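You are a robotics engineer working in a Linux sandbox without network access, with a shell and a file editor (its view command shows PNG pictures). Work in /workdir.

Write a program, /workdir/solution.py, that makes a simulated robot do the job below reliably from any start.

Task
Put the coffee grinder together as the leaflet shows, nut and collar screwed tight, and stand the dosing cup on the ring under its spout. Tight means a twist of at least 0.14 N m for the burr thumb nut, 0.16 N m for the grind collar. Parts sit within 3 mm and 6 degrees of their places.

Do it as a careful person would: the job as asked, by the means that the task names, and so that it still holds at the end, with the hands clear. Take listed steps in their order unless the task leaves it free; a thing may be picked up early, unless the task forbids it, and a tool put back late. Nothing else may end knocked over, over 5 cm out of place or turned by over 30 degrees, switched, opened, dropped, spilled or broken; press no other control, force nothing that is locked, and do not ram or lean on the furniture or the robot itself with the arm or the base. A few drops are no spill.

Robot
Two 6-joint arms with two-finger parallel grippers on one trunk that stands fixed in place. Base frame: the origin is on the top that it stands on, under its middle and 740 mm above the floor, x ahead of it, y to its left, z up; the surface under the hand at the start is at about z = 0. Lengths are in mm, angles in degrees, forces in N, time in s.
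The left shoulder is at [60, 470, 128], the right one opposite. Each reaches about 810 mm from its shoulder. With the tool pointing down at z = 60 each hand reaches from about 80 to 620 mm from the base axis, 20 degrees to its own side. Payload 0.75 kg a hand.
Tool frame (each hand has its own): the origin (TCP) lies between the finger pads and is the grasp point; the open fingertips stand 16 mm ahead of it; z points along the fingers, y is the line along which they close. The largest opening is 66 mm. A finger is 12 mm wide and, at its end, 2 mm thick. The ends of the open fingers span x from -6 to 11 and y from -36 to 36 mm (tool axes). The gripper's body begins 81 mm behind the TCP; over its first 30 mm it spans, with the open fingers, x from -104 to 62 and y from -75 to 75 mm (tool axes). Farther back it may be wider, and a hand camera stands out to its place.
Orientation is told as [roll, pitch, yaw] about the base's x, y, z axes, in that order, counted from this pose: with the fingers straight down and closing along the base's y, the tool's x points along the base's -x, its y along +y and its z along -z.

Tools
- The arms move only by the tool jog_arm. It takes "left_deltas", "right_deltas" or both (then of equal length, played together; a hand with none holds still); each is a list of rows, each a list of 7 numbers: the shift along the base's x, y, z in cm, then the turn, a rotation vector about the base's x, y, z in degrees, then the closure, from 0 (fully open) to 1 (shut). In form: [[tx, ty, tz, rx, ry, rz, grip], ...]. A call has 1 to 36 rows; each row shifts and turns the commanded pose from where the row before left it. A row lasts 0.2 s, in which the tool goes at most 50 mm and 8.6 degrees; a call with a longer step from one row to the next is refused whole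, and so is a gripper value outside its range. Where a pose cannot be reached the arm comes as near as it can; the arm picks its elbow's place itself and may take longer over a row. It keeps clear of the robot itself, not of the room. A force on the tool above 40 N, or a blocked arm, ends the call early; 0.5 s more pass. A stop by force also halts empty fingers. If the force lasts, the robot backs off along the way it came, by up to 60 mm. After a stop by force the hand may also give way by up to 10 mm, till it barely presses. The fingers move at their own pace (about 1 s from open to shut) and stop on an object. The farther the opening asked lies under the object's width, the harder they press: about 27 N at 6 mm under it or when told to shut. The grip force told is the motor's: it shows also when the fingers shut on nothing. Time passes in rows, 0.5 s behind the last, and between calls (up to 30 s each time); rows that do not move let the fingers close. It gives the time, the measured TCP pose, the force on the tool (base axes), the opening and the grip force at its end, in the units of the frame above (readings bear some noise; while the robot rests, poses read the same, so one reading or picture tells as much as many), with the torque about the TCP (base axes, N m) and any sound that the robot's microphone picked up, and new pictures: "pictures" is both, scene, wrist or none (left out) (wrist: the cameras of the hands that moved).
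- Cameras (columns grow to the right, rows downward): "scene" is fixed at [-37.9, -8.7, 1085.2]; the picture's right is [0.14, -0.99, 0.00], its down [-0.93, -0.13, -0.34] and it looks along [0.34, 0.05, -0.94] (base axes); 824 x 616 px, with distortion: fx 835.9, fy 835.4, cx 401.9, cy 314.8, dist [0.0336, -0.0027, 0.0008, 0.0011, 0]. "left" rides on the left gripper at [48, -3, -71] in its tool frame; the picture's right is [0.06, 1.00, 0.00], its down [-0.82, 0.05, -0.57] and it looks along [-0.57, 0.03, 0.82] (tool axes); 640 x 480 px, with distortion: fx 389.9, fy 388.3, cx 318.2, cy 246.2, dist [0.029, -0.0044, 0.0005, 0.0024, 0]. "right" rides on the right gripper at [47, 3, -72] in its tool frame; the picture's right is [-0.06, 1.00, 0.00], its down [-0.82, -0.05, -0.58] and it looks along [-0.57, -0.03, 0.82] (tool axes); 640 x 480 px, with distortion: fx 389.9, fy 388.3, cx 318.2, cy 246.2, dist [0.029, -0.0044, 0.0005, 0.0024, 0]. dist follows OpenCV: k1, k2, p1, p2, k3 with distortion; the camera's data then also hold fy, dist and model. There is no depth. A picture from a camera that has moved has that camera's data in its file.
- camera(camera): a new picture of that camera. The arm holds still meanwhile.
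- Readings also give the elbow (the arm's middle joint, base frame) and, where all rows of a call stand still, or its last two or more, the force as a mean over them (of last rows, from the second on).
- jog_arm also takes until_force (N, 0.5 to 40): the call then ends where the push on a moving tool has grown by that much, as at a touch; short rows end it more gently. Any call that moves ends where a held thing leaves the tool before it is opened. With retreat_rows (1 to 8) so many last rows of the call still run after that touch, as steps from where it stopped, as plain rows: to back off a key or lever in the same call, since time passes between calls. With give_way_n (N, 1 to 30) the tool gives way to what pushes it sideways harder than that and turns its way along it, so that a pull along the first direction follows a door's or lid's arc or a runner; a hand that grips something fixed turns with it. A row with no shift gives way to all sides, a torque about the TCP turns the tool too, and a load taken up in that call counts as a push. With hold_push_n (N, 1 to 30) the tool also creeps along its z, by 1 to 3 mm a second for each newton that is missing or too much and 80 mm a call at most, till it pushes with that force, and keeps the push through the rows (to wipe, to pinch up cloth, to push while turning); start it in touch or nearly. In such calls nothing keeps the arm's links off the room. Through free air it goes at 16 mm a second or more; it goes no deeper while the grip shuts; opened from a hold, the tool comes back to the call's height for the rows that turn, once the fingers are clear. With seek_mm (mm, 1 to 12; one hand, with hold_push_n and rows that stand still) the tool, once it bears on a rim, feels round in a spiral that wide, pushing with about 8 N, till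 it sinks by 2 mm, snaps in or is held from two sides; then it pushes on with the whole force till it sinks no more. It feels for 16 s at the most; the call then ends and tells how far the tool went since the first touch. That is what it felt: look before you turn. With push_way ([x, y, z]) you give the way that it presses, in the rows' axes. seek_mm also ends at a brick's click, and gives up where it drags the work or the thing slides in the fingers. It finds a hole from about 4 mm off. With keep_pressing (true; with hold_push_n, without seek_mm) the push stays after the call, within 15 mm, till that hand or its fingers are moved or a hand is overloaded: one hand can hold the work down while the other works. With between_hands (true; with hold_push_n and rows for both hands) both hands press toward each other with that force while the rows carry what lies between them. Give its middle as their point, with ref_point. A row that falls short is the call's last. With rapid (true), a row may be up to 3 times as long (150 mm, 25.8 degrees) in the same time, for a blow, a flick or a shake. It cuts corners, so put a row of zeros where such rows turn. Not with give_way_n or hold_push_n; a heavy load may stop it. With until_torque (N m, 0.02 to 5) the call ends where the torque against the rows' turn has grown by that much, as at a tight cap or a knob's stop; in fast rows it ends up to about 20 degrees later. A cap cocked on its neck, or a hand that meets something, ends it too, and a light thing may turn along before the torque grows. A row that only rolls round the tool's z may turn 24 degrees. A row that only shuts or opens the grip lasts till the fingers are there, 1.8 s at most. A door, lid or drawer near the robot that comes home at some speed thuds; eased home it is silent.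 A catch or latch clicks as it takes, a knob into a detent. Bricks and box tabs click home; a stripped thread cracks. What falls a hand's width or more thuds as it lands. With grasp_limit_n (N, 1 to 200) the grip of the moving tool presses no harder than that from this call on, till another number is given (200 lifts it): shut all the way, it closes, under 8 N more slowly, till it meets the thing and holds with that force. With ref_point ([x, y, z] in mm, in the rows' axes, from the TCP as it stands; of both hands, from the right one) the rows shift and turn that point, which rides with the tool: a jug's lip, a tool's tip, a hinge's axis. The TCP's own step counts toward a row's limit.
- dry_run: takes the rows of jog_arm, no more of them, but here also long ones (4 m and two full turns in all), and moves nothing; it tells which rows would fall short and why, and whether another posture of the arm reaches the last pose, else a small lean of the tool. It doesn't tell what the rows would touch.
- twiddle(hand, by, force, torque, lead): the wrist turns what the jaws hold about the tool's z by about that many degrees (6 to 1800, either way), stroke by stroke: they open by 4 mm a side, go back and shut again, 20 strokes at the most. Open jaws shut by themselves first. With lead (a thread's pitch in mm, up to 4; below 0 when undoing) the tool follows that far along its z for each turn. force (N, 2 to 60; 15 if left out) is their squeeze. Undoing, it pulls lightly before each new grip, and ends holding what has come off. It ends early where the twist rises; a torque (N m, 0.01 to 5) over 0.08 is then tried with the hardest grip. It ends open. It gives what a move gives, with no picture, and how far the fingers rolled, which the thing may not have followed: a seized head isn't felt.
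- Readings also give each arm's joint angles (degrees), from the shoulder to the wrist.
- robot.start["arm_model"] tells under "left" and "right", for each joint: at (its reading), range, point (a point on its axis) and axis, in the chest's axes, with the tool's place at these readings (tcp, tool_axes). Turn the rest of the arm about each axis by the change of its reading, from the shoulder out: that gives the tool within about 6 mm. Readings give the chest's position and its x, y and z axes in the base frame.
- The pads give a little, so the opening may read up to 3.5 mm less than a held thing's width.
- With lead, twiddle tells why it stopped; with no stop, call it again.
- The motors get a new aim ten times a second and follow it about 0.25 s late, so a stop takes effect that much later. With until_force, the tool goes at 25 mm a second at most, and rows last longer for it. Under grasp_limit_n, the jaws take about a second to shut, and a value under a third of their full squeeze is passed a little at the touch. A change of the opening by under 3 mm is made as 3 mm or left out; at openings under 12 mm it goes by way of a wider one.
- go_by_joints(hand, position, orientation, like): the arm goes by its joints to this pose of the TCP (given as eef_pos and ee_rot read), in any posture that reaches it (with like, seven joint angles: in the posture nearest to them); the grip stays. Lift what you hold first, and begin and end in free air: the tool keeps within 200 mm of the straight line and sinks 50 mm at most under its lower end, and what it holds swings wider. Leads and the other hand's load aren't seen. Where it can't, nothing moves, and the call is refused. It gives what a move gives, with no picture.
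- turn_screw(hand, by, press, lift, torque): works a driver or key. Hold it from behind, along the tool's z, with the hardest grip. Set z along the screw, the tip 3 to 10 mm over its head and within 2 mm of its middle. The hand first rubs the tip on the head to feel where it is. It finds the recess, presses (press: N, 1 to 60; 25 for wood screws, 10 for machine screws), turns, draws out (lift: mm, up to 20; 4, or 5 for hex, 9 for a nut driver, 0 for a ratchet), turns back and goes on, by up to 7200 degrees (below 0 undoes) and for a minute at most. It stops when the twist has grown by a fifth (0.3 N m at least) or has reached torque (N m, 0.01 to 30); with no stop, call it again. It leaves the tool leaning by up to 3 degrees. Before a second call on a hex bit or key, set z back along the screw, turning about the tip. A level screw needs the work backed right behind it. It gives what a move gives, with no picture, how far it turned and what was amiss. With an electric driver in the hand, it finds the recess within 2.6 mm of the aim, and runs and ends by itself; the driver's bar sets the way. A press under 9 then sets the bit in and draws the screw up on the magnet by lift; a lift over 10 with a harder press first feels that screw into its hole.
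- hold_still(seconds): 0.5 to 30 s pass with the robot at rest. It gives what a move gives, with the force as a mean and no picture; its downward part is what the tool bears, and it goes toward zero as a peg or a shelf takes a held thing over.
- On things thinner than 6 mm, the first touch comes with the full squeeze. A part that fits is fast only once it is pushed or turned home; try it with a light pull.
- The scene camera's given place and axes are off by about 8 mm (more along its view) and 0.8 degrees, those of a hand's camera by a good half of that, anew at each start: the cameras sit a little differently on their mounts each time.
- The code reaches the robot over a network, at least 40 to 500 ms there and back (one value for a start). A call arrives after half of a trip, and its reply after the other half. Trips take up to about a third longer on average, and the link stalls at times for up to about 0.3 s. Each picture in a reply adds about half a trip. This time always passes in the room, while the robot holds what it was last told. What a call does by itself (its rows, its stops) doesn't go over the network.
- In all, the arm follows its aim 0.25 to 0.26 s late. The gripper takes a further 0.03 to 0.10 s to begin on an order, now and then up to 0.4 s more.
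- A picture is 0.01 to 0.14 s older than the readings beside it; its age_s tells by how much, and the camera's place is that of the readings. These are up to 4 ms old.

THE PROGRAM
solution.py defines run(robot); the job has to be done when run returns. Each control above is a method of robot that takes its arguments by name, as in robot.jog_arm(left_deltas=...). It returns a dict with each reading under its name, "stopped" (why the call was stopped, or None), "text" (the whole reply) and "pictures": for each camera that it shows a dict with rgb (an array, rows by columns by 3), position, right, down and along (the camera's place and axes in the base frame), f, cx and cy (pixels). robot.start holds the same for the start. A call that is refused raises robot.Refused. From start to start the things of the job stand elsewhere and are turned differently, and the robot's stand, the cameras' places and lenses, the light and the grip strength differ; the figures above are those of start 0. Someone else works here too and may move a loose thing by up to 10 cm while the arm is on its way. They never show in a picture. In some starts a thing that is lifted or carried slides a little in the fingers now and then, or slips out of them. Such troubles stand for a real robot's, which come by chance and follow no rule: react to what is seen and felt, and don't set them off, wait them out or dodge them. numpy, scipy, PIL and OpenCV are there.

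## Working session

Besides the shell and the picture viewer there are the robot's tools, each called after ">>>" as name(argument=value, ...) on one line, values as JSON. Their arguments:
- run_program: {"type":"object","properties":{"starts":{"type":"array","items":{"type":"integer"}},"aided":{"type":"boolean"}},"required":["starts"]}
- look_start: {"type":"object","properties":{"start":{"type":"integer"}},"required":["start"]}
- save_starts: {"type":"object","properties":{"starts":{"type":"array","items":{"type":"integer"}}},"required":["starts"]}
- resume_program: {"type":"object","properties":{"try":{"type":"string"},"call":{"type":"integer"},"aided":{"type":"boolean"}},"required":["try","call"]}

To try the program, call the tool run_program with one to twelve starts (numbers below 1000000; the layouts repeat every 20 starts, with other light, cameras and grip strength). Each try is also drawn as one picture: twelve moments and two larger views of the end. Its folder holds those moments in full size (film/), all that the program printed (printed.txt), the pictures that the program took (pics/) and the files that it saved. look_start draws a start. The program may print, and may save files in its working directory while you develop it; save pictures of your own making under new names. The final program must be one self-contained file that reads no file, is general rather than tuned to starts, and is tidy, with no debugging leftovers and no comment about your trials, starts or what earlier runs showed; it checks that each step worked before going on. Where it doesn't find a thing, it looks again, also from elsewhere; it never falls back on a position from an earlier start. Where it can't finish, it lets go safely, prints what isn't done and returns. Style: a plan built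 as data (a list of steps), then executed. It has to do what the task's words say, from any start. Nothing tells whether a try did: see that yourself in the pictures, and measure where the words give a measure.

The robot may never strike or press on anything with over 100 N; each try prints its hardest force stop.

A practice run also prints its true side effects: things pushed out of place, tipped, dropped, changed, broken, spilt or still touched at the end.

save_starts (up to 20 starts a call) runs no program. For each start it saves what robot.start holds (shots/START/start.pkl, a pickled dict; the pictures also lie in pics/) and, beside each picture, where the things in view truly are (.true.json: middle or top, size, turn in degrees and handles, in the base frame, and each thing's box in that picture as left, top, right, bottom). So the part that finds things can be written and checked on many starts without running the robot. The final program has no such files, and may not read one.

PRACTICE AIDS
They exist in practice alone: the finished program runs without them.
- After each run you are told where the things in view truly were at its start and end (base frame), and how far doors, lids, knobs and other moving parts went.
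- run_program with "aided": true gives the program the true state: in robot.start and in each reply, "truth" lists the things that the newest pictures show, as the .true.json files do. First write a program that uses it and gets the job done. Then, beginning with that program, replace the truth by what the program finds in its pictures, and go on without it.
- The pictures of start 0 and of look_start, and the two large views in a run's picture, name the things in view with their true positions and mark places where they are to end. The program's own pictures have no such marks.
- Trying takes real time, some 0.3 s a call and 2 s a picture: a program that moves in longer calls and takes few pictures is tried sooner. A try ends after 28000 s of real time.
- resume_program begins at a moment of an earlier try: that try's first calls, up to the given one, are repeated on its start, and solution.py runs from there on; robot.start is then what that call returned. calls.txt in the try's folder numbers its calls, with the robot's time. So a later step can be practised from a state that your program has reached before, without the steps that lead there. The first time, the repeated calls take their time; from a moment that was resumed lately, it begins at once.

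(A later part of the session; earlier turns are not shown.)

```bash
cd /workdir && cat src/30_vision.py src/40_world.py
```

```text
# ---------------------------------------------------------------- fitting edge models to pictures

class Picture:
    """A wrist picture with the joint angles of both arms at that time."""
    TONES = np.float32([[.33, .33, .33], [-.5, 1, -.5], [.45, 0, -.45]])
    BINS = 8

    def __init__(self, data, hand, joints):
        self.rgb, self.hand, self.joints = data["rgb"], hand, joints
        self.focal = np.array([data["f"], data["fy"]])
        self.middle = np.array([data["cx"], data["cy"]])
        self.lens = np.array(data["dist"])
        self.free = np.ones(self.rgb.shape[:2], np.uint8)

    @cached_property
    def tone(self):
        """Log brightness, greenness and warmth."""
        return np.log(cv2.GaussianBlur(np.float32(self.rgb), (0, 0), .7) + 30) @ self.TONES.T

    @cached_property
    def ridges(self):
        """How well each pixel bears out an edge, for each direction of the edge's normal."""
        gx, gy = (cv2.Sobel(self.tone, cv2.CV_32F, *order, scale=1 / 8) for order in ((1, 0), (0, 1)))
        xx, xy, yy = (gx * gx).sum(2), (gx * gy).sum(2), (gy * gy).sum(2)
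        maps = []
        for angle in np.arange(self.BINS) * 2 * np.pi / self.BINS:
            aligned = np.maximum((xx - yy) * float(np.cos(angle)) + 2 * xy * float(np.sin(angle)), 0)
            strength = (aligned / (xx + yy + .025 ** 2)) ** 2
            maps.append(np.uint8(255 * cv2.GaussianBlur(strength, (0, 0), 1)) * self.free)
        return np.array(maps)

    @cached_property
    def table_tone(self):
        """The tones that the bare table would have, on a coarse grid."""
        tones = self.tone[4::8, 4::8]
        green = (tones[..., 1] > .06) & (abs(tones[..., 2]) < .1) & (self.free[4::8, 4::8] > 0)
        usual = np.median(tones[green] if green.any() else tones.reshape(-1, 3), axis=0)
        weight = np.float32(np.dstack([green & (abs(tones[..., 0] - usual[0]) < .4)] * 3))
        total, share = (cv2.GaussianBlur(image, (0, 0), 4) for image in (tones * weight, weight))
        return (total + .02 * usual) / (share + .02)

    def coloured(self, colours):
        """The pixels whose tones, counted from the table's, lie within the bounds of one of the colours."""
        tone = self.tone - cv2.resize(self.table_tone, self.free.shape[::-1])
        return np.max([cv2.inRange(tone, *np.float64(bounds).T.copy()) for bounds in colours], axis=0) & self.free

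    def project(self, points):
        depth = np.maximum(points[..., 2], 1.)
        x, y = np.clip(points[..., 0] / depth, -2, 2), np.clip(points[..., 1] / depth, -2, 2)
        r, (k1, k2, p1, p2, _) = x * x + y * y, self.lens
        gain = 1 + k1 * r + k2 * r * r
        return np.stack([x * gain + 2 * p1 * x * y + p2 * (r + 2 * x * x),
                         y * gain + p1 * (r + 2 * y * y) + 2 * p2 * x * y], -1) * self.focal + self.middle

    def rays(self, pixels):
        plain = (np.float64(pixels).reshape(-1, 1, 2) - self.middle) / self.focal
        xy = cv2.undistortPoints(plain, np.eye(3), self.lens).reshape(-1, 2)
        return unit(np.c_[xy, np.ones(len(xy))])

    def read(self, image, pixels):
        i = np.rint(pixels).astype(int)
        return image[i[..., 1].clip(0, image.shape[0] - 1), i[..., 0].clip(0, image.shape[1] - 1)]

    def usable(self, pixels):
        inside = (pixels > 3) & (pixels < np.array(self.free.shape[::-1]) - 4)
        return inside.all(-1) & (self.read(self.free, pixels) > 0)

    def hide(self, mask, points, margin):
        """Blanks the outline of these points, given in the camera's frame."""
        points = points[points[:, 2] > 5]
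        if len(points) > 2:
            hull = cv2.convexHull(np.int32(self.project(points)))
            cv2.fillPoly(mask, [hull], 0)
            cv2.polylines(mask, [hull], True, 0, 2 * margin + 1)

    def offsets(self, pixels, normals, width):
        """How far the nearest edge lies along each normal, and how far it can be trusted."""
        reach = int(2.5 * width + 1.5)
        steps = np.arange(-reach - 2., reach + 3)
        line = pixels[:, None] + steps[:, None] * normals[:, None]
        sideways = normals[:, None, ::-1] * (1, -1)
        profile = sum(cv2.remap(self.tone, np.float32(line + k * sideways), None, cv2.INTER_LINEAR,
                                borderMode=cv2.BORDER_REPLICATE) for k in (-1.5, 0, 1.5)) / 3
        slope = norm(profile[:, 2:] - profile[:, :-2]) / 2
        before, here, after = slope[:, :-2], slope[:, 1:-1], slope[:, 2:]
        peak = (here > before) & (here >= after) & self.usable(line[:, 2:-2])
        place = steps[2:-2] + peak * (before - after) / np.minimum(before - 2 * here + after, -1e-9) / 2
        weight = (peak * here ** 2 / (here ** 2 + .03 ** 2) * np.sqrt(here / .1).clip(0, 1.5)
                  * np.exp(-.5 * (place / width) ** 2))
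        total = weight.sum(1)
        return (weight * place).sum(1) / (total + 1e-12), total / (total + .15)


RAY_STEPS = np.cumsum(np.linspace(.6, 9, 50))


def visible_edges(shape, pose, others):
    """The edges that neither the shape nor the other (shape, pose) pairs hide; poses in the camera's frame."""
    eye = inv(pose)[:3, 3]
    lines = shape.edges(eye)
    for blocker, where in [(shape, pose), *others]:
        start = apply(inv(where) @ pose, lines[:, :3])
        towards = inv(where)[:3, 3] - start
        way, length = unit(towards), norm(towards)
        closest = ((blocker.centre - start) * way).sum(1).clip(0, length)
        near = np.flatnonzero(norm(start + closest[:, None] * way - blocker.centre) < blocker.radius)
        if len(near):
            steps = np.maximum(closest[near] - blocker.radius, 0)[:, None] + RAY_STEPS
            steps = np.minimum(steps, length[near, None])[:, :int(12 + 3.2 * blocker.radius ** .5)]
            hit = (blocker.distance(start[near, None] + steps[..., None] * way[near, None]) < -.25).any(1)
            lines = np.delete(lines, near[hit], axis=0)
    return lines[apply(pose, lines[:, :3])[:, 2] > 20]


def imaged(picture, pose, lines):
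    """The pixels of edges and their normals in the picture."""
    pixels = picture.project(apply(pose, lines[:, :3]))
    along = unit(picture.project(apply(pose, lines[:, :3] + .1 * lines[:, 3:])) - pixels)
    return pixels, along[:, ::-1] * (1, -1)


def pixel_slopes(picture, pose, points, normals):
    """How far points move along the normals in the picture for a twist of their body."""
    seen = apply(pose, points)
    scaled = normals * picture.focal / seen[:, 2:]
    slope = np.c_[scaled, -(scaled * seen[:, :2]).sum(1) / seen[:, 2]] @ pose[:3, :3]
    return np.hstack([slope, np.cross(points, slope)])


@dataclass
class Fit:
    """A pose in the camera's frame; the picture asks for rows @ twist = values."""
    pose: np.ndarray
    rows: np.ndarray
    values: np.ndarray
    support: float
    count: int
    surprise: float

    @property
    def merit(self):
        return self.support - .003 * self.surprise ** 2


def slide(picture, shape, pose, covariance, others):
    """Shifts the outline over the picture, as far as the covariance allows, to where it fits best."""
    lines = visible_edges(shape, pose, others)
    if len(lines) < 12:
        return 0, pose
    pixels, normals = imaged(picture, pose, lines[::1 + len(lines) // 160])
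    slopes = pixel_slopes(picture, pose, np.tile(shape.centre, (2, 1)), np.eye(2))
    doubt = slopes @ covariance @ slopes.T + .25 * np.eye(2)
    span = np.minimum(3.5 * np.sqrt(np.diag(doubt)), 70).astype(int) // 2
    moves = 2 * np.array(list(product(*(range(-s, s + 1) for s in span))))
    bins = np.rint(np.arctan2(normals[:, 1], normals[:, 0]) * picture.BINS / np.pi).astype(int) % picture.BINS
    at = np.rint(pixels).astype(int) + moves[:, None]
    height, width = picture.free.shape
    found = picture.ridges[bins, at[..., 1].clip(0, height - 1), at[..., 0].clip(0, width - 1)]
    usable = picture.usable(at)
    score = (found * usable).sum(1) / 255 / (usable.sum(1) + .15 * len(pixels) + 5)
    score -= .004 * ((moves @ np.linalg.inv(doubt)) * moves).sum(1)
    best = score.argmax()
    return score[best], pose @ exp(covariance @ slopes.T @ np.linalg.solve(doubt, moves[best]))


def refine(picture, shape, pose, expected, covariance, others):
    """Draws the edges of a shape onto those of the picture."""
    prior = np.linalg.inv(covariance)
    for step, width in enumerate((3, 3, 2, 2, 1.4, 1.4, 1, 1, .8, .8, .8, .8)):
        if step in (0, 4, 8):
            lines = visible_edges(shape, pose, others)
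            lines = lines[picture.usable(imaged(picture, pose, lines)[0])]
            if len(lines) < 12:
                return None
        pixels, normals = imaged(picture, pose, lines)
        offsets, trust = picture.offsets(pixels, normals, width)
        slopes = pixel_slopes(picture, pose, lines[:, :3], normals)
        weighted = slopes.T * trust / (.4 ** 2 * (1 + len(lines) / 40))
        information, pull = weighted @ slopes, weighted @ offsets
        departure = log(inv(expected) @ pose)
        twist = np.linalg.solve(information + prior, pull - prior @ departure)
        pose = pose @ exp(twist)
    size, axes = np.linalg.eigh(information)
    root = np.sqrt(np.maximum(size, 1e-9))
    return Fit(pose, (axes * root).T, axes.T @ (pull - information @ twist) / root,
               trust.mean(), len(lines), float(np.sqrt(departure @ prior @ departure)))


def locate(picture, shape, guesses, covariance, others=(), keep=2):
    """The best fit that the guessed poses lead to, or None."""
    slid = sorted(((*slide(picture, shape, guess, covariance, others), guess) for guess in guesses),
                  key=lambda entry: -entry[0])
    fits = [refine(picture, shape, pose, guess, covariance, others) for _, pose, guess in slid[:keep]]
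    return max(filter(None, fits), key=lambda fit: fit.merit, default=None)


# ---------------------------------------------------------------- the map

class Place:
    """One stay of a thing: its pose in the world, or in the tool frame of the hand that holds it."""

    def __init__(self, shape, pose, sigma, hand=None):
        self.shape, self.pose, self.expected, self.sigma, self.hand = shape, pose, pose, sigma, hand


@dataclass(eq=False)
class Thing:
    """A thing with its colours; a part also has the height and width at which it is pinched."""
    name: str
    shape: object
    colours: list
    pinch: float = 0
    width: float = 0
    squeeze: float = 200
    place: Place = None
    last_spot: np.ndarray = None

    def put(self, pose, sigma, hand=None):
        self.place = Place(self.shape, pose, sigma, hand)
        return self


def inventory():
    """The things, in the order in which they are sought. A colour bounds brightness, greenness and warmth."""
    red = (-2, 1), (-1, -.24), (.1, 1)
    white = (.15, 1), (-.16, -.05), (-.02, .12)
    pine = (-.2, 1), (-.15, -.02), (.13, .32)
    blue = (-2, 1), (-.3, .05), (-1, -.14)
    black = (-3, -.55), (-.2, -.01), (-.07, .07)
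    oak = (-.6, 1), (-.15, -.01), (.17, .4)
    amber = (-1.1, -.25), (-.15, .01), (.08, .32)
    brass = (-1, 1), (.02, .4), (.2, .7)
    steel = (-.9, 1), (-.2, -.05), (-.06, .06)
    dim = (-2, -.22), (-.2, .04), (-.06, .06)
    return [
        Thing("grinder", Grinder(), [red]),
        Thing("leaflet", Leaflet(), [white]),
        Thing("ring burr", RING, [blue], pinch=25.5, width=57.5),
        Thing("collar", COLLAR, [black], pinch=44.5, width=57.5),
        Thing("lid", LID, [oak], pinch=19, width=17.7),
        Thing("spring block", Box([0, 0, 8], [75, 22, 8], 1), [pine]),
        Thing("hopper", HOPPER, [amber], pinch=56, width=57.5, squeeze=15),
        Thing("cup", CUP, [steel], pinch=42, width=54, squeeze=15),
        Thing("thumb nut", NUT, [brass], pinch=8.5, width=19.9),
        Thing("cone burr", CONE, [steel, dim], pinch=26, width=17.7),
        *(Thing(f"spring {number}", SPRING, [steel], pinch=20, width=9.6) for number in (1, 2, 3)),
    ]


@dataclass
class Sight:
    hand: str
    joints: dict
    place: Place
    pose: np.ndarray
    rows: np.ndarray
    values: np.ndarray


class World:
    """The things and the rigs, adjusted together to everything that the cameras have seen."""
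    JITTER = spread(.25, .25, .05, .05)

    def __init__(self):
        self.rigs = {hand: Rig(hand) for hand in SIDE}
        self.things, self.sights = {thing.name: thing for thing in inventory()}, []
        self.slots = {hand: 18 * i + np.arange(18) for i, hand in enumerate(SIDE)}
        self.covariance = np.diag(np.tile(Rig.SIGMA, 2) ** 2)
        self.grinder, self.wall = self.things["grinder"], 640

    def pose(self, place, joints):
        return self.rigs[place.hand].tool(joints[place.hand]) @ place.pose if place.hand else place.pose

    def camera(self, picture):
        rig = self.rigs[picture.hand]
        return rig.tool(picture.joints[picture.hand]) @ rig.mount

    def predict(self, hand, joints, place):
        """A place's pose in a camera's frame, and its slopes for the errors of both rigs."""
        rig, slopes = self.rigs[hand], np.zeros((6, 36))
        if place.hand == hand:
            seen = inv(rig.mount) @ place.pose
        else:
            pose, (tool, twists) = self.pose(place, joints), rig.twists(joints[hand])
            seen, into = inv(tool @ rig.mount) @ pose, adjoint(inv(pose))
            slopes[:, self.slots[hand][:12]] = -into @ twists
            if place.hand:
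                slopes[:, self.slots[place.hand][:12]] = into @ self.rigs[place.hand].twists(joints[place.hand])[1]
        slopes[:, self.slots[hand][12:]] = -adjoint(inv(seen))
        return seen, slopes

    def noise(self, hand, place, seen):
        """What a single picture may differ by from the map, through the readings and the shape's flaws."""
        shape, flaw = place.shape, place.shape.flaw
        sizing = np.r_[shape.centre - inv(seen)[:3, 3], 0, 0, 0] * flaw / shape.widest
        jitter = adjoint(inv(seen)) * self.JITTER * (place.hand != hand)
        misfit = adjoint(shift(shape.centre)) * spread(flaw / 1.5, flaw * 2, 70 * flaw / shape.radius, .1)
        return np.outer(sizing, sizing) + jitter @ jitter.T + misfit @ misfit.T

    def expect(self, picture, place):
        """Where a place should be in the camera's frame, with the covariance of that."""
        seen, slopes = self.predict(picture.hand, picture.joints, place)
        if place in self.slots:
            index, slopes = np.r_[:36, self.slots[place]], np.hstack([slopes, np.eye(6)])
            doubt = slopes @ self.covariance[np.ix_(index, index)] @ slopes.T
        else:
            doubt = slopes @ self.covariance[:36, :36] @ slopes.T + np.diag(place.sigma ** 2)
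        return seen, 2 * doubt + self.noise(picture.hand, place, seen)

    def known(self, *but):
        return [thing for thing in self.things.values() if thing.place and thing not in but]

    def blockers(self, picture, but):
        view = inv(self.camera(picture))
        return [(thing.shape, view @ self.pose(thing.place, picture.joints)) for thing in self.known(but)]

    def record(self, picture, place, fit):
        noise = self.noise(picture.hand, place, fit.pose)
        whiten = np.linalg.inv(np.linalg.cholesky(np.eye(6) + fit.rows @ noise @ fit.rows.T))
        self.sights.append(Sight(picture.hand, picture.joints, place, fit.pose,
                                 whiten @ fit.rows, whiten @ fit.values))
        if place not in self.slots:
            self.slots[place] = len(self.covariance) + np.arange(6)
            self.covariance = block_diag(self.covariance, np.diag(place.sigma ** 2))

    def adjust(self, rounds=2):
        """Robust Gauss-Newton steps over all rigs and places."""
        places = list(self.slots)[2:]
        weight = np.concatenate([Rig.SIGMA] * 2 + [place.sigma for place in places]) ** -2.
        for _ in range(rounds):
            departure = np.concatenate([rig.errors for rig in self.rigs.values()]
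                                       + [log(inv(place.expected) @ place.pose) for place in places])
            normal, pull = np.diag(weight), -weight * departure
            for sight in self.sights:
                seen, slopes = self.predict(sight.hand, sight.joints, sight.place)
                miss = sight.values - sight.rows @ log(inv(sight.pose) @ seen)
                rows, index = sight.rows @ np.hstack([slopes, np.eye(6)]), np.r_[:36, self.slots[sight.place]]
                trust = 1 / np.sqrt(1 + miss @ miss / 9)
                normal[np.ix_(index, index)] += trust * rows.T @ rows
                pull[index] += trust * rows.T @ miss
            self.covariance = np.linalg.inv(normal)
            step = self.covariance @ pull
            for hand, rig in self.rigs.items():
                rig.correct(rig.errors + step[self.slots[hand]])
            for place in places:
                place.pose = place.pose @ exp(step[self.slots[place]])

    def fit(self, picture, thing, place=None):
        """Fits a thing's edges near where it is expected; None if too little of it shows."""
        seen, covariance = self.expect(picture, place or thing.place)
        return locate(picture, thing.shape, [seen], covariance, self.blockers(picture, thing))

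    def sight(self, picture, thing, least=.5):
        """Enters a picture of a thing in the map; returns the fit, or None if there is no good one."""
        fit = self.fit(picture, thing)
        if fit is None or fit.support < least:
            return None
        self.record(picture, thing.place, fit)
        return fit

    def follow(self, picture, thing, least=.5):
        """Like sight, for a thing that may have shifted by some millimetres since it was last seen."""
        old = thing.place
        new = Place(thing.shape, old.pose, np.minimum(5 * old.sigma, spread(4, 4, 6, 3)), old.hand)
        options = [(self.fit(picture, thing, place), place, bonus) for place, bonus in ((old, .04), (new, 0))]
        note("     follow", picture.hand, thing.name, [f and (round(f.support, 2), round(f.surprise, 1), f.count) for f, _, _ in options])
        options = [(fit.merit + bonus, fit, place) for fit, place, bonus in options if fit and fit.support >= least]
        if not options:
            return None
        _, fit, thing.place = max(options, key=lambda option: option[0])
        self.record(picture, thing.place, fit)
        self.adjust(1 + (thing.place is new))
        note("       moved" if thing.place is new else "       same", log(inv(new.expected) @ thing.place.pose) / [1, 1, 1, DEG, DEG, DEG])
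        return fit
```

```bash
cd /workdir && cat src/50_motion.py src/55_finding.py
```

```text
# ---------------------------------------------------------------- keeping clear

FULL_OPENING = 66
GRIPPER_BODY = np.array([*product((-32, -2, 28), (-75, -50, -25, 0, 25, 50, 75), (-81, -108)),
                         *product((-106, -80, -55), (-23, 0, 23), (-99, -145)),
                         *product((42, 62), (-10, 10), (-72, -102))], float)
CUBE = np.array(list(product((-1, 1), repeat=3)))


def finger_points(opening):
    fingers = Fingers(opening)
    sections = [fingers.corners(side, depth) for side in (1, -1)
                for depth in (0, 4, 8, 13, 19, 26, 34, 43, 53, 65, 80)]
    return np.vstack(sections + [(corners + np.roll(corners, 1, 0)) / 2 for corners in sections])


def limb_balls(frames):
    """Centres and radii of balls that cover an arm up to its gripper."""
    shoulder, elbow, wrist, tool = (frames[i][..., None, :3, 3] for i in (0, 2, 3, 5))
    share = np.linspace(0, 1, 7)[1:, None]
    centres = [shoulder + (elbow - shoulder) * share, elbow + (wrist - elbow) * share,
               wrist + (tool - wrist) * share[:2]]
    return np.concatenate(centres, -2), np.r_[[55] * 6, [45] * 8]


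ARM_FOOT = Turned([(0, 0), (110, 0), (110, 20), (72, 20), (72, 85), (56, 85), (56, 160), (0, 160)], [], [])
PEDESTAL = Turned([(0, 0), (52, 0), (52, 52), (46, 52), (46, 80), (32, 80), (32, 112), (0, 112)], [], [])
FIXTURES = [(PEDESTAL, np.eye(4)), (Box([0, 0, 400], [18, 18, 400], 18), shift(100 * Z) @ turn(Y, -25))]
FIXTURES += [(shape, shift([60, 470 * side, 0])) for side in SIDE.values()
             for shape in (ARM_FOOT, Box([-130, 0, 35], [75, 75, 35], 5))]


class Room:
    """Distances from one arm, with its load, to all else that is known."""

    def __init__(self, world, hand, joints, opening, ignore=()):
        self.rig, self.wall = world.rigs[hand], world.wall
        things = world.known(*ignore)
        load = [apply(t.place.pose, t.shape.skin) for t in things if t.place.hand == hand]
        self.points = np.vstack([GRIPPER_BODY, finger_points(opening)] + load)
        self.padding = 5. * (np.arange(len(self.points)) < len(GRIPPER_BODY))
        self.solids = FIXTURES + [(t.shape, world.pose(t.place, joints)) for t in things if t.place.hand != hand]
        other = opposite(hand)
        frames = world.rigs[other].frames(joints[other])
        centres, radii = limb_balls(frames)
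        self.balls = np.vstack([centres, apply(frames[-1], [(-50, 0, -100), (0, 0, -100), (0, 0, -25)])])
        self.radii = np.r_[radii, 85, 95, 60]

    def distance(self, points):
        """From points to the wall and to the things on the table."""
        gap = self.wall - points[..., 0]
        squares = (points * points).sum(-1)
        for shape, pose in self.solids:
            centre = apply(pose, shape.centre)
            near = squares - 2 * points @ centre + centre @ centre < (shape.radius + 90) ** 2
            if near.any():
                gap[near] = np.minimum(gap[near], shape.distance(apply(inv(pose), points[near])))
        return gap

    def clearance(self, postures):
        frames = self.rig.frames(np.atleast_2d(postures))
        tool, hand = frames[-1], len(self.points)
        centres, sizes = limb_balls(frames)
        points = self.points @ tool[:, :3, :3].swapaxes(1, 2) + tool[:, None, :3, 3]
        points, radii = np.concatenate([points, centres[:, 3:]], 1), np.r_[self.padding, sizes[3:]]
        gap = np.minimum(points[..., 2], self.distance(points))
        few = np.r_[:len(GRIPPER_BODY):2, len(GRIPPER_BODY):hand:11, hand:len(radii)]
        gap[:, few] = np.minimum(gap[:, few], (norm(points[:, few, None] - self.balls) - self.radii).min(-1))
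        upper_arm = norm(points[:, few[few < hand], None] - centres[:, None, :5]).min(-1) - 45
        return np.minimum(np.minimum((gap - radii).min(1), upper_arm.min(1)), 50)

    def passable(self, a, b, margin):
        count = 2 + int(abs(b - a) @ (550, 550, 450, 220, 220, 110) / max(margin, 8))
        return self.clearance(np.linspace(a, b, count)).min() >= margin

    def route(self, start, goal, margin=25):
        """Postures that lead from start to goal, found by growing a tree from each end."""
        margin = min(margin, self.clearance([start, goal]).min() - 3)
        dice, trees = np.random.default_rng(0), ([[start]], [[goal]])
        raised = np.array([0, -25, -10, 0, 0, 0]) * DEG
        if self.passable(start, goal, margin):
            return [goal]
        for attempt in range(300):
            middle = start + (goal - start) * dice.random() + raised * dice.random()
            via = np.clip(middle + dice.normal(size=6) * min(5 + attempt, 35) * DEG, *JOINT_RANGE)
            if self.clearance(via)[0] < 30:
                continue
            links = []
            for tree in trees:
                nearest = sorted(tree, key=lambda path: len(path) + norm(path[-1] - via))[:3]
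                links.append(next((path for path in nearest if self.passable(path[-1], via, margin)), None))
                if links[-1]:
                    tree.append(links[-1] + [via])
            if all(links):
                return links[0][1:] + [via] + links[1][::-1]
        raise Trouble("no free way for the arm")


def opposite(hand):
    return "left" if hand == "right" else "right"


# ---------------------------------------------------------------- moving an arm

RESTING = {hand: np.array([-15 * side, -32, 103, 0, 109, 0]) * DEG for hand, side in SIDE.items()}


class Arm:
    """One arm. Its joints stick: each comes to rest short of its aim, by an amount that is learnt."""

    def __init__(self, hand, cell):
        self.hand, self.cell, self.rig = hand, cell, cell.world.rigs[hand]
        self.closure, self.snags = 0., []
        self.lag = np.c_[[0, -.15, -.4, 0, 0, 0], [.15, .53, .38, .14, .24, .17]] * DEG
        self.lag_doubt = np.tile(np.diag([.3, .06]) ** 2 * DEG ** 2, (6, 1, 1))
        self.aim, self.anchored = self.lead(self.q, 0), False

    def reading(self, name):
        return self.cell.reply[f"{self.hand}_{name}"]

    @property
    def q(self):
        rotation = Rotation.from_euler("xyz", self.reading("ee_rot"), degrees=True).as_matrix()
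        return posture(frame(rotation * (-1, 1, -1), self.reading("eef_pos") - self.rig.shoulder))

    @property
    def tool(self):
        return self.rig.tool(self.q)

    @property
    def opening(self):
        return self.reading("width")

    @property
    def other(self):
        return self.cell.arms[opposite(self.hand)]

    @property
    def load(self):
        return next((thing for thing in self.cell.world.known() if thing.place.hand == self.hand), None)

    def grips(self, part):
        return -4 < self.opening - part.width < 2

    def joints(self, pose):
        q = self.rig.joints(pose)
        if not np.isfinite(q).all():
            raise Trouble(f"the {self.hand} arm cannot reach that far")
        return q

    def rows(self, aims, pace):
        """Rows of jog_arm through these aims, and the aim after each."""
        rows, after, last = [], [], self.aim
        for aim in aims:
            count = 1
            while True:
                steps = np.linspace(last, aim, count + 1)
                poses = chain(steps)[-1]
                shifts = np.diff(poses[:, :3, 3], axis=0)
                turns = Rotation.from_matrix(poses[1:, :3, :3] @ poses[:-1, :3, :3].swapaxes(1, 2)).as_rotvec() / DEG
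                excess = max(norm(shifts).max() / pace, norm(turns).max() / 8.4)
                if excess <= 1:
                    break
                count = max(count + 1, int(count * excess))
            rows += np.c_[shifts / 10, turns, np.full(count, self.closure)].tolist()
            after += list(steps[1:])
            last = aim
        return rows, after

    def play(self, aims, pace=45, **options):
        """Moves the aim through these postures; returns why the robot stopped early, or None."""
        rows, after = self.rows(aims, pace)
        for first in range(0, len(rows), 36):
            reply = self.cell.call("jog_arm", **{self.hand + "_deltas": rows[first:first + 36]}, **options)
            self.aim = after[first:first + 36][-1]
            if reply["stopped"] or "out of reach" in reply["text"]:
                note("  STOP", self.hand, reply["stopped"], [l for l in reply["text"].split("\n") if not l.startswith(("left_", "right_", "chest", "t:"))])
                self.aim, self.anchored = self.q, False
                return reply["stopped"] or "out of reach"
        return None

    def anchor(self):
        """Commands the aim outright, so that the rows count from a known pose."""
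        if self.anchored:
            return
        pose = chain(self.aim)[-1]
        orientation = Rotation.from_matrix(pose[:3, :3] * (-1, 1, -1)).as_euler("xyz", degrees=True)
        like = self.aim / DEG * np.where([1, 0, 0, 1, 0, 1], -SIDE[self.hand], 1)
        with suppress(Trouble):
            self.cell.call("go_by_joints", hand=self.hand, position=(pose[:3, 3] + self.rig.shoulder).tolist(),
                           orientation=orientation.tolist(), like=np.insert(like, 2, 0).tolist())
            self.anchored = True

    def lag_at(self, q):
        """Each joint's sag and its slack to either side; the shoulder's grow with the arm's weight on it."""
        lag = self.lag.copy()
        lag[1] += (6.7 * np.sin(q[1] + .2) + 4 * np.sin(q[1] + q[2])) * np.array([-.15, .07]) * DEG
        return lag

    def lead(self, q, heading):
        """The aim at which the joints come to rest at q when they move this way."""
        sag, slack = self.lag_at(q).T
        return q + sag + slack * np.sign(heading)

    def learn(self, before, travelled):
        q = self.q
        for joint, (moved, miss) in enumerate(zip(q - before, self.aim - self.lead(q, q - before))):
            doubt = self.lag_doubt[joint]
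            doubt[0, 0] += (.005 * travelled) ** 2 + (.07 * DEG) ** 2
            if abs(moved) > .5 * DEG:
                way = np.array([1, np.sign(moved)])
                gain = doubt @ way / (way @ doubt @ way + (.2 * DEG) ** 2)
                self.lag[joint] += gain * miss
                doubt -= np.outer(gain, way @ doubt)
        off, slack = self.aim - self.lead(q, 0), self.lag_at(q)[:, 1] + .1 * DEG
        self.lag[:, 0] += off - np.clip(off, -slack, slack)

    def push(self, path, pace=4):
        """Aims along these postures; the soft joints give way to whatever the hand meets."""
        headings = np.diff([self.q, *path], axis=0)
        aims = [self.lead(q, heading * (abs(heading) > .06 * DEG)) for q, heading in zip(path, headings)]
        stopped = self.play(aims + aims[-1:], pace)
        if stopped:
            self.snags.append(path[-1])
            raise Trouble(f"the {self.hand} arm stopped: {stopped}")

    def move(self, path, pace=45):
        """Moves through free air along these postures."""
        before = [self.q, *path]
        self.push(path, pace)
        if self.anchored:
            self.learn(before[-2], abs(path[-1] - before[0]).max())

    def line(self, pose):
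        """Postures that take the tool straight to a pose."""
        start = self.tool
        way = log(inv(start) @ pose)
        count = 1 + int(norm(way[:3]) / 20 + norm(way[3:]) / (10 * DEG))
        return [self.joints(start @ exp(way * share)) for share in np.linspace(0, 1, count + 1)[1:]]

    def glide(self, pose, pace=8):
        self.move(self.line(pose), pace)

    def settle(self, pose, point, across=.5, along=1.2, tries=12):
        """Corrects the pose until a point of the tool frame is where it should be."""
        self.anchor()
        goal = apply(pose, point)
        for attempt in range(tries):
            tool = self.tool
            miss = apply(tool, point) - goal
            level = abs(miss[2]) < along * (1 + attempt / 8)
            aligned = norm(log(inv(tool) @ pose)[3:]) < (1 + attempt / 4) * DEG
            if level and aligned and norm(miss[:2]) < across * (1 + attempt / 12):
                break
            wanted = frame((tool if aligned else pose)[:3, :3], 0)
            self.move([self.joints(shift(goal + level * miss[2] * Z - apply(wanted, point)) @ wanted)], pace=10)
        note("   settle", attempt, apply(self.tool, point) - goal)
        if norm(apply(self.tool, point) - goal) > 2 + 2 * along:
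            self.snags.append(self.q)
            raise Trouble(f"the {self.hand} hand does not get to the spot")

    def room(self):
        return Room(self.cell.world, self.hand, self.cell.joints, self.opening)

    def withdraw(self):
        """Backs the hand out of a tight spot, the way along which it gains the most room."""
        for _ in range(3):
            room, tool = self.room(), self.tool
            best, goal = room.clearance(self.q)[0], None
            if best >= 20:
                return
            sideways = [turn(Z, yaw)[:3, 0] for yaw in range(0, 360, 45)]
            for way in [Z, -tool[:3, 2], *(unit(Z + side) for side in sideways), *sideways]:
                path = self.rig.joints(np.array([shift(way * step) @ tool for step in (2, 5, 9, 14, 21, 30)]))
                if comfort(path).min() > -5:
                    gaps = room.clearance(path)
                    if (merit := gaps.min() + .1 * (gaps[-1] - gaps.min()) + way[2]) > best:
                        best, goal = merit, shift(30 * way) @ tool
            if goal is None:
                return
            self.glide(goal)

    def travel(self, goal):
        self.withdraw()
        self.anchor()
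        self.move(self.room().route(self.q, goal))

    def rest(self):
        if abs(self.q - RESTING[self.hand]).max() > 3 * DEG:
            self.travel(RESTING[self.hand])

    def set_opening(self, opening, **options):
        closure = float(np.clip(1 - opening / FULL_OPENING, 0, 1))
        if closure != self.closure or options:
            self.closure = closure
            self.play([self.aim] * 2, **options)


class Cell:
    """The robot with its latest readings, and what is known of the things around it."""

    def __init__(self, robot):
        self.robot, self.reply, self.world = robot, robot.start, World()
        self.arms = {hand: Arm(hand, self) for hand in SIDE}

    def call(self, tool, **arguments):
        try:
            self.reply = {**self.reply, "stopped": None, **getattr(self.robot, tool)(**arguments)}
        except self.robot.Refused as refusal:
            note("  REFUSED", tool, refusal)
            raise Trouble(f"{tool} was refused: {refusal}") from refusal
        return self.reply

    @property
    def joints(self):
        return {hand: arm.q for hand, arm in self.arms.items()}

    def snapshot(self, arm):
        arm.play([arm.aim], pictures="wrist")
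        return Picture(self.reply["pictures"][arm.hand], arm.hand, self.joints)

    def picture(self, arm):
        """A new picture from an arm's camera, with the robot's own parts left out."""
        picture = self.snapshot(arm)
        view = inv(self.world.camera(picture))
        for each in self.arms.values():
            for hull in Fingers(each.opening).hulls():
                picture.hide(picture.free, apply(view @ each.tool, hull), 4)
            for centre in limb_balls(each.rig.frames(each.q))[0][:9 if each is arm else None]:
                picture.hide(picture.free, apply(view, centre + 32 * CUBE), 4)
        picture.hide(picture.free, apply(view @ arm.other.tool, GRIPPER_BODY), 4)
        return picture

    def look(self, arm, *things):
        """Takes a picture and corrects the map by it; returns a fit or None for each thing."""
        picture = self.picture(arm)
        return [self.world.follow(picture, thing) for thing in things]


# ---------------------------------------------------------------- finding things

SEARCH_AREA = (-70, 740), (-600, 600)
TABLE = (-.6, .4), (-.05, .05), (-.06, .06)
HIDDEN, OTHER, BARE, HIT = range(4)


def resting(shape, rest):
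    """The pose of a shape that lies in this attitude on the table, with its middle over the origin."""
    skin = apply(rest, shape.skin)
    return shift(-np.r_[skin[:, :2].mean(0), skin[:, 2].min()]) @ rest


class Search:
    """Looks over the table for the silhouette of a shape in a thing's colour, in several pictures at once."""

    def __init__(self, world, pictures, thing, shape):
        self.shape, self.views = shape, []
        self.middle = shape.skin.mean(0)
        scales = np.linspace(.55, 1.45, 97)[np.random.default_rng(0).permutation(97)]
        self.probes = self.middle + scales[:, None] * (np.resize(shape.skin, (97, 3)) - self.middle)
        self.inner = scales < 1
        self.solids = FIXTURES + [(t.shape, t.place.pose) for t in world.known(thing) if not t.place.hand]
        for picture in pictures:
            view, shown = inv(world.camera(picture)), picture.free.copy()
            for other, pose in world.blockers(picture, thing) + [(s, view @ pose) for s, pose in FIXTURES]:
                picture.hide(shown, apply(pose, other.skin), 1)
            shown[[0, -1]] = shown[:, [0, -1]] = 0
            marks = np.where(picture.coloured(thing.colours), HIT, np.where(picture.coloured([TABLE]), BARE, OTHER))
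            self.views.append((picture, view, np.uint8(marks * shown)))

    def read(self, points, widen=0):
        """What each picture shows at the points."""
        for picture, view, marks in self.views:
            seen = apply(view, points)
            marks = cv2.dilate(marks, np.ones((widen, widen))) * (marks > 0) if widen else marks
            yield picture.read(marks, picture.project(seen)) * (seen[..., 2] > 60)

    def contrast(self, poses):
        """How much more of the colour lies inside the silhouette than around it, where the table should show."""
        points = np.float32(self.probes @ poses[:, :3, :3].swapaxes(1, 2) + poses[:, None, :3, 3])
        worth = np.where(self.inner[:, None], (0, 0, 0, 1), (0, -.4, 0, -1))
        total, seen = np.zeros((2,) + points.shape[:2])
        for marks in self.read(points):
            total, seen = total + worth[range(len(worth)), marks], seen + (marks != HIDDEN)
        return sum(total[:, part].sum(1) / (seen[:, part].sum(1) + 40) for part in (self.inner, ~self.inner))

    def polish(self, pose, step):
        for share in (.6, .6, .3, .3, .15):
            pivot = shift(apply(pose, self.middle))
            poses = np.array([shift((x * step, y * step, 0)) @ pivot @ turn(Z, yaw * 12) @ inv(pivot) @ pose
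                              for x, y, yaw in product((0, -share, share), repeat=3)])
            scores = self.contrast(poses)
            pose = poses[scores.argmax()]
        return scores.max(), pose

    def best(self, rests, count):
        """The likeliest poses, each with its contrast."""
        step = .9 * self.shape.radius ** .5
        rests = np.array([resting(self.shape, rest) for rest in rests])
        height = np.mean([apply(rest, self.middle)[2] for rest in rests])
        spots = np.stack(np.meshgrid(*(np.arange(*span, step) for span in SEARCH_AREA), [height]), -1).reshape(-1, 3)
        marks = np.array(list(self.read(np.float32(spots), widen=int(2 * step))))
        spots = spots[(marks == HIT).sum(0) > .4 * (marks != HIDDEN).sum(0) + .3]
        for shape, pose in self.solids:
            spots = spots[shape.distance(apply(inv(pose), spots)) > 0]
        if not len(spots):
            return []
        poses = np.tile(rests, (len(spots), 1, 1, 1))
        poses[..., :2, 3] += spots[:, None, :2]
        scores = np.max([self.contrast(poses[:, k]) for k in range(0, len(rests), 1 + len(rests) // 3)], axis=0)
        poses = poses[np.argsort(-scores)[:150]].reshape(-1, 4, 4)
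        scores, found = self.contrast(poses), []
        while len(found) < count and scores.max() > .05:
            pose = poses[scores.argmax()]
            found.append(self.polish(pose, step))
            near = norm(poses[:, :2, 3] - pose[:2, 3]) < 1.5 * self.shape.radius
            scores[near & (abs(poses[:, 2, 2] - pose[2, 2]) < .3)] = 0
        return sorted(found, key=lambda entry: -entry[0])


def showing(world, pictures, thing, place):
    """The pictures in which enough of a thing would show, those with the most first."""
    counts = []
    for picture in pictures:
        seen = world.predict(picture.hand, picture.joints, place)[0]
        pixels = picture.project(apply(seen, thing.shape.skin))
        counts.append(picture.usable(pixels).mean() * (apply(seen, thing.shape.centre)[2] > 60))
    return [pictures[i] for i in np.argsort(counts)[::-1] if counts[i] > .3]


def sight_in_all(world, pictures, thing):
    for picture in showing(world, pictures, thing, thing.place):
        if world.sight(picture, thing, least=.6) and thing.name == "grinder":
            world.adjust()
    world.adjust()


def find_grinder(world, pictures):
    grinder, body = world.grinder, Grinder.body
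    for _, pose in Search(world, pictures, grinder, body).best(body.rests[:6], 1):
        poses = [shift(apply(pose, body.centre) * (1, 1, 0)) @ turn(Z, yaw) @ shift(-body.centre * (1, 1, 0))
                 for yaw in range(0, 360, 10)]
        places = [Place(grinder.shape, pose, spread(20, .2, .2, 8)) for pose in poses]
        for picture in showing(world, pictures, grinder, places[0]):
            guesses = [world.expect(picture, place)[0] for place in places]
            fit = locate(picture, grinder.shape, guesses, world.expect(picture, places[0])[1], keep=10)
            if fit and fit.support > .68 and fit.count > 150:
                pose = world.camera(picture) @ fit.pose
                grinder.put(shift(pose[:3, 3] * (1, 1, 0)) @ turn(Z, bearing(pose[:3, 0])), spread(40, .2, .2, 10))
                world.record(picture, grinder.place, fit)
                world.adjust(3)
                sight_in_all(world, [other for other in pictures if other is not picture], grinder)
                return True
    return False


def find_wall(world, pictures):
    """The wall stands where the table ends."""
    depths = np.arange(560, 900, 5)
    spots = np.stack(np.meshgrid(np.arange(-400, 401, 20), depths, [0]), -1)[:, :, 0, [1, 0, 2]]
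    marks = np.array(list(Search(world, pictures, world.grinder, Grinder.body).read(spots)))
    lead = np.cumsum((marks == BARE).sum((0, 2)) - (marks == OTHER).sum((0, 2)))
    world.wall = depths[lead.argmax()]


def sigma_at_rest(thing, pose):
    if not thing.width:
        return np.array([8, 8, 4, 1 * DEG, 1 * DEG, 3 * DEG])
    return spread(4, .2, .2, .01) if abs(pose[2, 2]) > .99 else spread(3, 3, 6, .01)


def find(world, pictures, thing, fallen=False):
    """Seeks a thing on the table and enters it in the map; returns whether it is there."""
    thing.place = None
    if thing.name == "grinder":
        return find_grinder(world, pictures)
    rests = thing.shape.rests[:None if fallen or not thing.width else 1]
    found, verdicts = Search(world, pictures, thing, thing.shape).best(rests, 5), []
    for contrast, pose in found:
        place = Place(thing.shape, pose, sigma_at_rest(thing, pose))
        fits = list(filter(None, (world.fit(picture, thing, place)
                                  for picture in showing(world, pictures, thing, place)[:5])))
        support = sum(fit.support * fit.count for fit in fits) / (sum(fit.count for fit in fits) + 15)
        note("    ", thing.name, contrast, pose[:3, 3], support, np.array([f.support for f in fits]))
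        if support > .5 or not thing.width and contrast > .25:
            verdicts.append((support + contrast, place))
    if verdicts:
        thing.place = max(verdicts, key=lambda verdict: verdict[0])[1]
        sight_in_all(world, pictures, thing)
    return bool(verdicts)
```

```bash
cd /workdir && cat src/60_planning.py src/80_plan.py exp/rec.py exp/run.py exp/lab.py exp/all.py
```

```text
# ---------------------------------------------------------------- choosing postures

PINCH = np.array([3, 0, 13.5])
TILTS = (18, 28, 8, 36, 44, 52, 62, 70, -10, -22, -32)
SPINS = np.arange(0, 360, 4)
SPUN = np.array([turn(Z, spin) for spin in SPINS])
LIFT, BACK = 45, 32


def grip(height, tilt):
    """The tool's pose in the frame of a part that it pinches at this height."""
    return tool_pose(height * Z, 0, tilt) @ shift(-PINCH)


@dataclass
class Goal:
    """Where a part may go: ways for its foot in the frame of a base, and a turn to follow there."""
    base: Thing
    ways: list
    twist: int = 0


@dataclass
class Grasp:
    arm: Arm
    spin: float
    grip: np.ndarray

    def on(self, part):
        return part.place.pose @ turn(Z, self.spin) @ self.grip


@dataclass
class Course:
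    """How an arm brings the part that it holds along a way; points are in the base's frame."""
    arm: Arm
    part: Thing
    base: Thing
    way: np.ndarray
    spin: float

    @property
    def foot(self):
        return apply(inv(self.base.place.pose) @ self.arm.tool, self.part.place.pose[:3, 3])

    def tool(self, foot, turned=0):
        return self.base.place.pose @ shift(foot) @ turn(Z, self.spin - turned) @ inv(self.part.place.pose)

    def glide(self, foot, across, along):
        if norm(self.foot - foot) > 6:
            self.arm.glide(self.tool(foot))
        self.arm.settle(self.tool(foot), self.part.place.pose[:3, 3], across, along)

    def press(self, *feet):
        self.arm.push([self.arm.joints(self.tool(foot)) for foot in feet])
        note("   press", feet[-1], "->", self.foot, self.arm.opening, self.arm.reading("force"))


def planning_room(arm, part, opening):
    return Room(arm.cell.world, arm.hand, RESTING, min(opening, FULL_OPENING), [part])


def effort(arm, room, poses):
    """How awkward it is at each spin to pass through these tool poses; infinite where it cannot be done."""
    paths, efforts = arm.rig.joints(np.stack(poses, 1)), np.full(len(SPINS), np.inf)
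    reached = comfort(paths).min(1) >= 0
    paths = paths[reached]
    gaps = room.clearance(paths.reshape(-1, 6)).reshape(paths.shape[:2])
    cost = ((8 / (abs(gaps) + 1)).sum(1) + 12 / (3 + comfort(paths).min(1))
            + abs(paths[..., [3, 5]]).max(1).sum(1) / (90 * DEG)
            + sum(4 * np.exp(-(norm(paths - snag).min(1) / (25 * DEG)) ** 2) for snag in arm.snags))
    efforts[reached] = np.where(gaps.min(1) >= 1, cost, np.inf)
    return efforts


def efforts_round(arm, room, base, feet, hold):
    """The efforts of taking a part's foot through points of a base's frame, and of backing off."""
    poses = [base.place.pose @ shift(foot) @ SPUN @ hold for foot in feet]
    return effort(arm, room, poses + [poses[-1] @ shift(-back * Z) for back in (12, BACK)])


def best_grasp(arm, part, hold):
    """The easiest spin at which to take a part with this grip, as (effort, grasp)."""
    poses = part.place.pose @ SPUN @ hold
    efforts = effort(arm, planning_room(arm, part, part.width + 18),
                     [poses @ shift(-back * Z) for back in (0, 12, BACK, 60)] + [shift(LIFT * Z) @ poses])
    return efforts.min(), Grasp(arm, SPINS[efforts.argmin()], hold)


def best_course(arm, part, hold, goal):
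    """The easiest way and spin for bringing a part to its goal with this grip, as (effort, course)."""
    room, options = planning_room(arm, part, part.width + 7), [(np.inf, None)]
    for way in goal.ways:
        ending = efforts_round(arm, room, goal.base, way[-1:], hold)
        efforts = np.mean([np.roll(ending, k) for k in range(1 + goal.twist // SPINS[1])], axis=0)
        if np.isfinite(efforts).any():
            efforts = (efforts + efforts_round(arm, room, goal.base, way, hold)) / 2
        options.append((efforts.min(), Course(arm, part, goal.base, way, SPINS[efforts.argmin()])))
    return min(options, key=itemgetter(0))


def choose_grasp(cell, part, goal):
    """The easiest grasp from which the same hand can bring a part to the goal, or None."""
    best, chosen = np.inf, None
    for tilt, arm in product(TILTS, cell.arms.values()):
        hold = grip(part.pinch, tilt)
        taking, grasp = best_grasp(arm, part, hold)
        total = taking + abs(tilt - TILTS[0]) / 10
        if total < best and (total := total + best_course(arm, part, hold, goal)[0]) < best:
            best, chosen = total, grasp
    note("  grasp", part.name, best, chosen and (chosen.arm.hand, round(between(chosen.grip[:3, 2], -Z)), chosen.spin))
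    return chosen


def free_spots(arm, part):
    """A goal with some clear spots on the table that both arms reach."""
    room = planning_room(arm, part, FULL_OPENING)
    spots = np.array(list(product(range(120, 500, 15), range(-300, 301, 15), [0])), float)
    gaps = np.minimum(room.distance(spots + 20 * Z) - part.shape.widest, 130)
    cost = np.max([norm(spots - rig.shoulder) for rig in arm.cell.world.rigs.values()], axis=0) - 2 * gaps
    cost[gaps < 35], ways = np.inf, []
    while len(ways) < 4 and np.isfinite(cost.min()):
        spot = spots[cost.argmin()]
        ways.append(spot + np.outer((LIFT, 5, 0), Z))
        cost[norm(spots - spot) < 70] = np.inf
    return Goal(Thing("table", None, []).put(np.eye(4), None), ways)


@dataclass
class Stroke:
    """The spins, about the grinder's axis, through which an arm turns a part in one grip."""
    arm: Arm
    tilt: float
    spins: np.ndarray


def best_stroke(cell, part, heights):
    """The longest stroke for a part whose foot passes through these heights on the grinder's axis."""
    options = []
    for tilt, arm in product((0, 10, 20, 28, 36, 44, 52), cell.arms.values()):
        room = planning_room(arm, part, part.width + 10)
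        efforts = efforts_round(arm, room, cell.world.grinder, np.outer(heights, Z), grip(part.pinch, tilt))
        for start in range(len(SPINS)):
            run = np.roll(efforts[::-1], start + 1)[:71]
            count = np.cumprod(run < np.min(efforts) + 4).sum()
            if count > 8:
                stroke = Stroke(arm, tilt, SPINS[start] - SPINS[:count:2])
                options.append((count / 2 - tilt / 7 - run[:count].mean(), stroke))
    if not options:
        raise Trouble(f"neither arm can turn the {part.name}")
    return max(options, key=itemgetter(0))[1]


VIEW_OPTIONS = sorted(product((0, 40, 90, 160), range(-180, 180, 20), (0, -12, 12, -24, 24, -40)),
                      key=lambda option: abs(np.array(option)) @ (1 / 35, 1 / 30, 1 / 12))


def viewpoint(arm, target, distance, yaw, tilt):
    """The free posture nearest to this view from which the camera sees a target, or None."""
    room = arm.room()
    for farther, turned, tipped in VIEW_OPTIONS:
        pose = tool_pose(0 * Z, yaw + turned, tilt + tipped)
        camera = pose @ arm.rig.mount
        q = arm.rig.joints(shift(target - apply(camera, (distance + farther) * Z)) @ pose)
        if comfort(q) >= 0 and room.clearance(q)[0] > 28:
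            if room.distance(target - np.outer(range(50, int(distance + farther), 10), camera[:3, 2])).min() > 3:
                return q
    return None


# ---------------------------------------------------------------- the plan

@dataclass
class Step:
    task: str
    skill: object
    part: str = None
    details: tuple = ()


def pocket(index):
    return Seat(Grinder.POCKETS[index] + Grinder.POCKET_FLOOR * Z, Grinder.SEAT, Grinder.SEAT)


NUT_THREAD = Thread(Seat(168.3 * Z, Grinder.SHAFT_TOP, Grinder.SHAFT_TOP), end=161, pitch=1.25, rise=.08, steps=9)
COLLAR_THREAD = Thread(Seat(141.5 * Z, Grinder.SEAT, 176), end=137, pitch=1.5, rise=.22, steps=2)

PLAN = [
    Step("calibrate the cameras", wake),
    Step("find the grinder and its parts", take_stock),
    Step("put the first spring into its pocket", insert, "spring 1", (pocket(0),)),
    Step("put the second spring into its pocket", insert, "spring 2", (pocket(1),)),
    Step("put the third spring into its pocket", insert, "spring 3", (pocket(2),)),
    Step("slide the cone burr onto the shaft", insert, "cone burr",
         (Seat(Grinder.FLOOR * Z, Grinder.SHAFT_TOP, Grinder.SHAFT_TOP),)),
    Step("start the thumb nut on the shaft", start_thread, "thumb nut", (NUT_THREAD,)),
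    Step("screw the thumb nut tight", tighten, "thumb nut", (NUT_THREAD,)),
    Step("set the ring burr on the springs", insert, "ring burr", (Seat(139 * Z, Grinder.SEAT, 176),)),
    Step("start the collar on its thread", start_thread, "collar", (COLLAR_THREAD,)),
    Step("screw the collar tight", tighten, "collar", (COLLAR_THREAD,)),
    Step("put the hopper into the collar", insert, "hopper", (Seat(176.6 * Z, 188.5, 188.5),)),
    Step("put the lid on the hopper", insert, "lid", (Seat(237.4 * Z, 244.5, 244.5),)),
    Step("stand the cup on the ring under the spout", stand_cup, "cup"),
]


def regain(cell):
    """After a mishap: notes what has left a hand."""
    for arm in cell.arms.values():
        part = arm.load
        if part and not arm.grips(part):
            forget(part, apply(arm.tool, PINCH))
            arm.set_opening(FULL_OPENING)


def perform(cell, step, tries=6):
    """Carries out a step, with new tries after mishaps; returns the last trouble, or None."""
    part = [cell.world.things[step.part]] if step.part else []
    for _ in range(tries):
        try:
            note("==", step.task, "t", cell.reply["t"])
            regain(cell)
            if part:
                recover_place(cell, cell.world.grinder)
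            step.skill(cell, *part, *step.details)
            return None
        except Trouble as trouble:
            note("TROUBLE", trouble)
            last = trouble
    return last


def clear_hands(cell):
    """Sets down whatever is still held, and takes both arms to rest."""
    regain(cell)
    for arm in cell.arms.values():
        with suppress(Trouble):
            if arm.load:
                set_down(arm, arm.load)
        with suppress(Trouble):
            arm.rest()


def run(robot):
    cell = Cell(robot)
    for number, step in enumerate(PLAN):
        trouble = perform(cell, step)
        if trouble:
            print(f"Not done, as {trouble}: " + "; ".join(step.task for step in PLAN[number:]))
            break
    else:
        print("The grinder is assembled and the cup stands under its spout.")
    clear_hands(cell)
import os
os.environ["OMP_NUM_THREADS"] = "1"
import sys, pickle, time, traceback, os
np.set_printoptions(precision=2, suppress=True, linewidth=200)
cv2.setNumThreads(1)
LOG = open("log.txt", "w")
def note(*a):
    print(*[round(float(x), 2) if isinstance(x, (float, np.floating)) else x for x in a], file=LOG, flush=True)
class Recorder:
    def __init__(s, robot):
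        s.robot, s.start, s.Refused, s.t0, s.n, s.file = robot, robot.start, robot.Refused, time.time(), 0, open("log.pkl", "wb")
        pickle.dump(s.start, s.file)
    def __getattr__(s, name):
        def f(**kw):
            t = time.time(); r = getattr(s.robot, name)(**kw); s.n += 1
            q = dict(r); q["pictures"] = {k: dict(v, rgb=None) for k, v in (r.get("pictures") or {}).items()}
            pickle.dump(dict(n=s.n, name=name, kw=kw, r=q, real=time.time() - t), s.file); s.file.flush()
            return r
        return f
    def save(s): s.file.close()
KIND = {"burr spring": "spring", "cone burr": "cone", "burr thumb nut": "nut", "ring burr": "ring", "grind collar": "collar", "bean hopper": "hopper", "hopper lid": "lid", "dosing cup": "cup"}
KIND = {"burr spring": "spring", "cone burr": "cone", "burr thumb nut": "nut", "ring burr": "ring", "grind collar": "collar", "bean hopper": "hopper", "hopper lid": "lid", "dosing cup": "cup"}
def run(robot):
    rec = Recorder(robot)
    try:
        go(rec)
    except Exception:
        note(traceback.format_exc()); print(traceback.format_exc()[-400:])
    finally:
        note("real", time.time() - rec.t0, "calls", rec.n); rec.save()
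def KD(th): return 'block' if 'block' in th.name else 'nut' if 'nut' in th.name else th.name.split()[0]
def gpose(t): return shift([*t['centre'][:2], 0]) @ turn(Z, t['yaw']) @ shift([0, 29, 0])
def truth(cell, thing):
    T = [t for t in cell.reply.get('truth') or [] if KIND.get(t['name']) == KD(thing)]
    if not T or not thing.place: return ''
    c = apply(cell.world.pose(thing.place, cell.joints), thing.shape.centre); t = min(T, key=lambda t: norm(c - t['centre']))
    g = [t for t in cell.reply['truth'] if t['name'] == 'coffee grinder']; G = cell.world.grinder.place
    if g and G and norm(c - G.pose[:3, 3]) < 330:
        return 'T: inG true %s est %s tilt %s yaw %s' % (apply(inv(gpose(g[-1])), t['centre']).round(1), apply(inv(G.pose), c).round(1), t['tilt'], t.get('yaw'))
    return 'T: est-true %s tilt %s yaw %s' % ((c - t['centre']).round(1), t['tilt'], t.get('yaw'))
def keep(cell, name):
    r, cell.robot = cell.robot, None; reply = cell.reply; cell.reply = {**reply, 'pictures': {}}
    pickle.dump(cell, open(name + '.pkl', 'wb')); cell.robot, cell.reply = r, reply; note('KEPT', name, 'call', r.n + getattr(cell, 'n0', 0), 't', cell.reply['t'])
def restore(rec, path, n0=0):
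    cell = pickle.load(open('/workdir/runs/' + path + '.pkl', 'rb')); cell.robot = rec; cell.reply = {**cell.reply, **rec.start}; cell.n0 = n0
    return cell
def execute(cell, first=0, last=99):
    for number, step in list(enumerate(PLAN))[first:last]:
        trouble = perform(cell, step)
        if trouble:
            print("Not done", step.task, trouble); break
        keep(cell, 's%d' % (number + 1))
    else: print("done")
    clear_hands(cell)
def go(rec):
    execute(Cell(rec))
```

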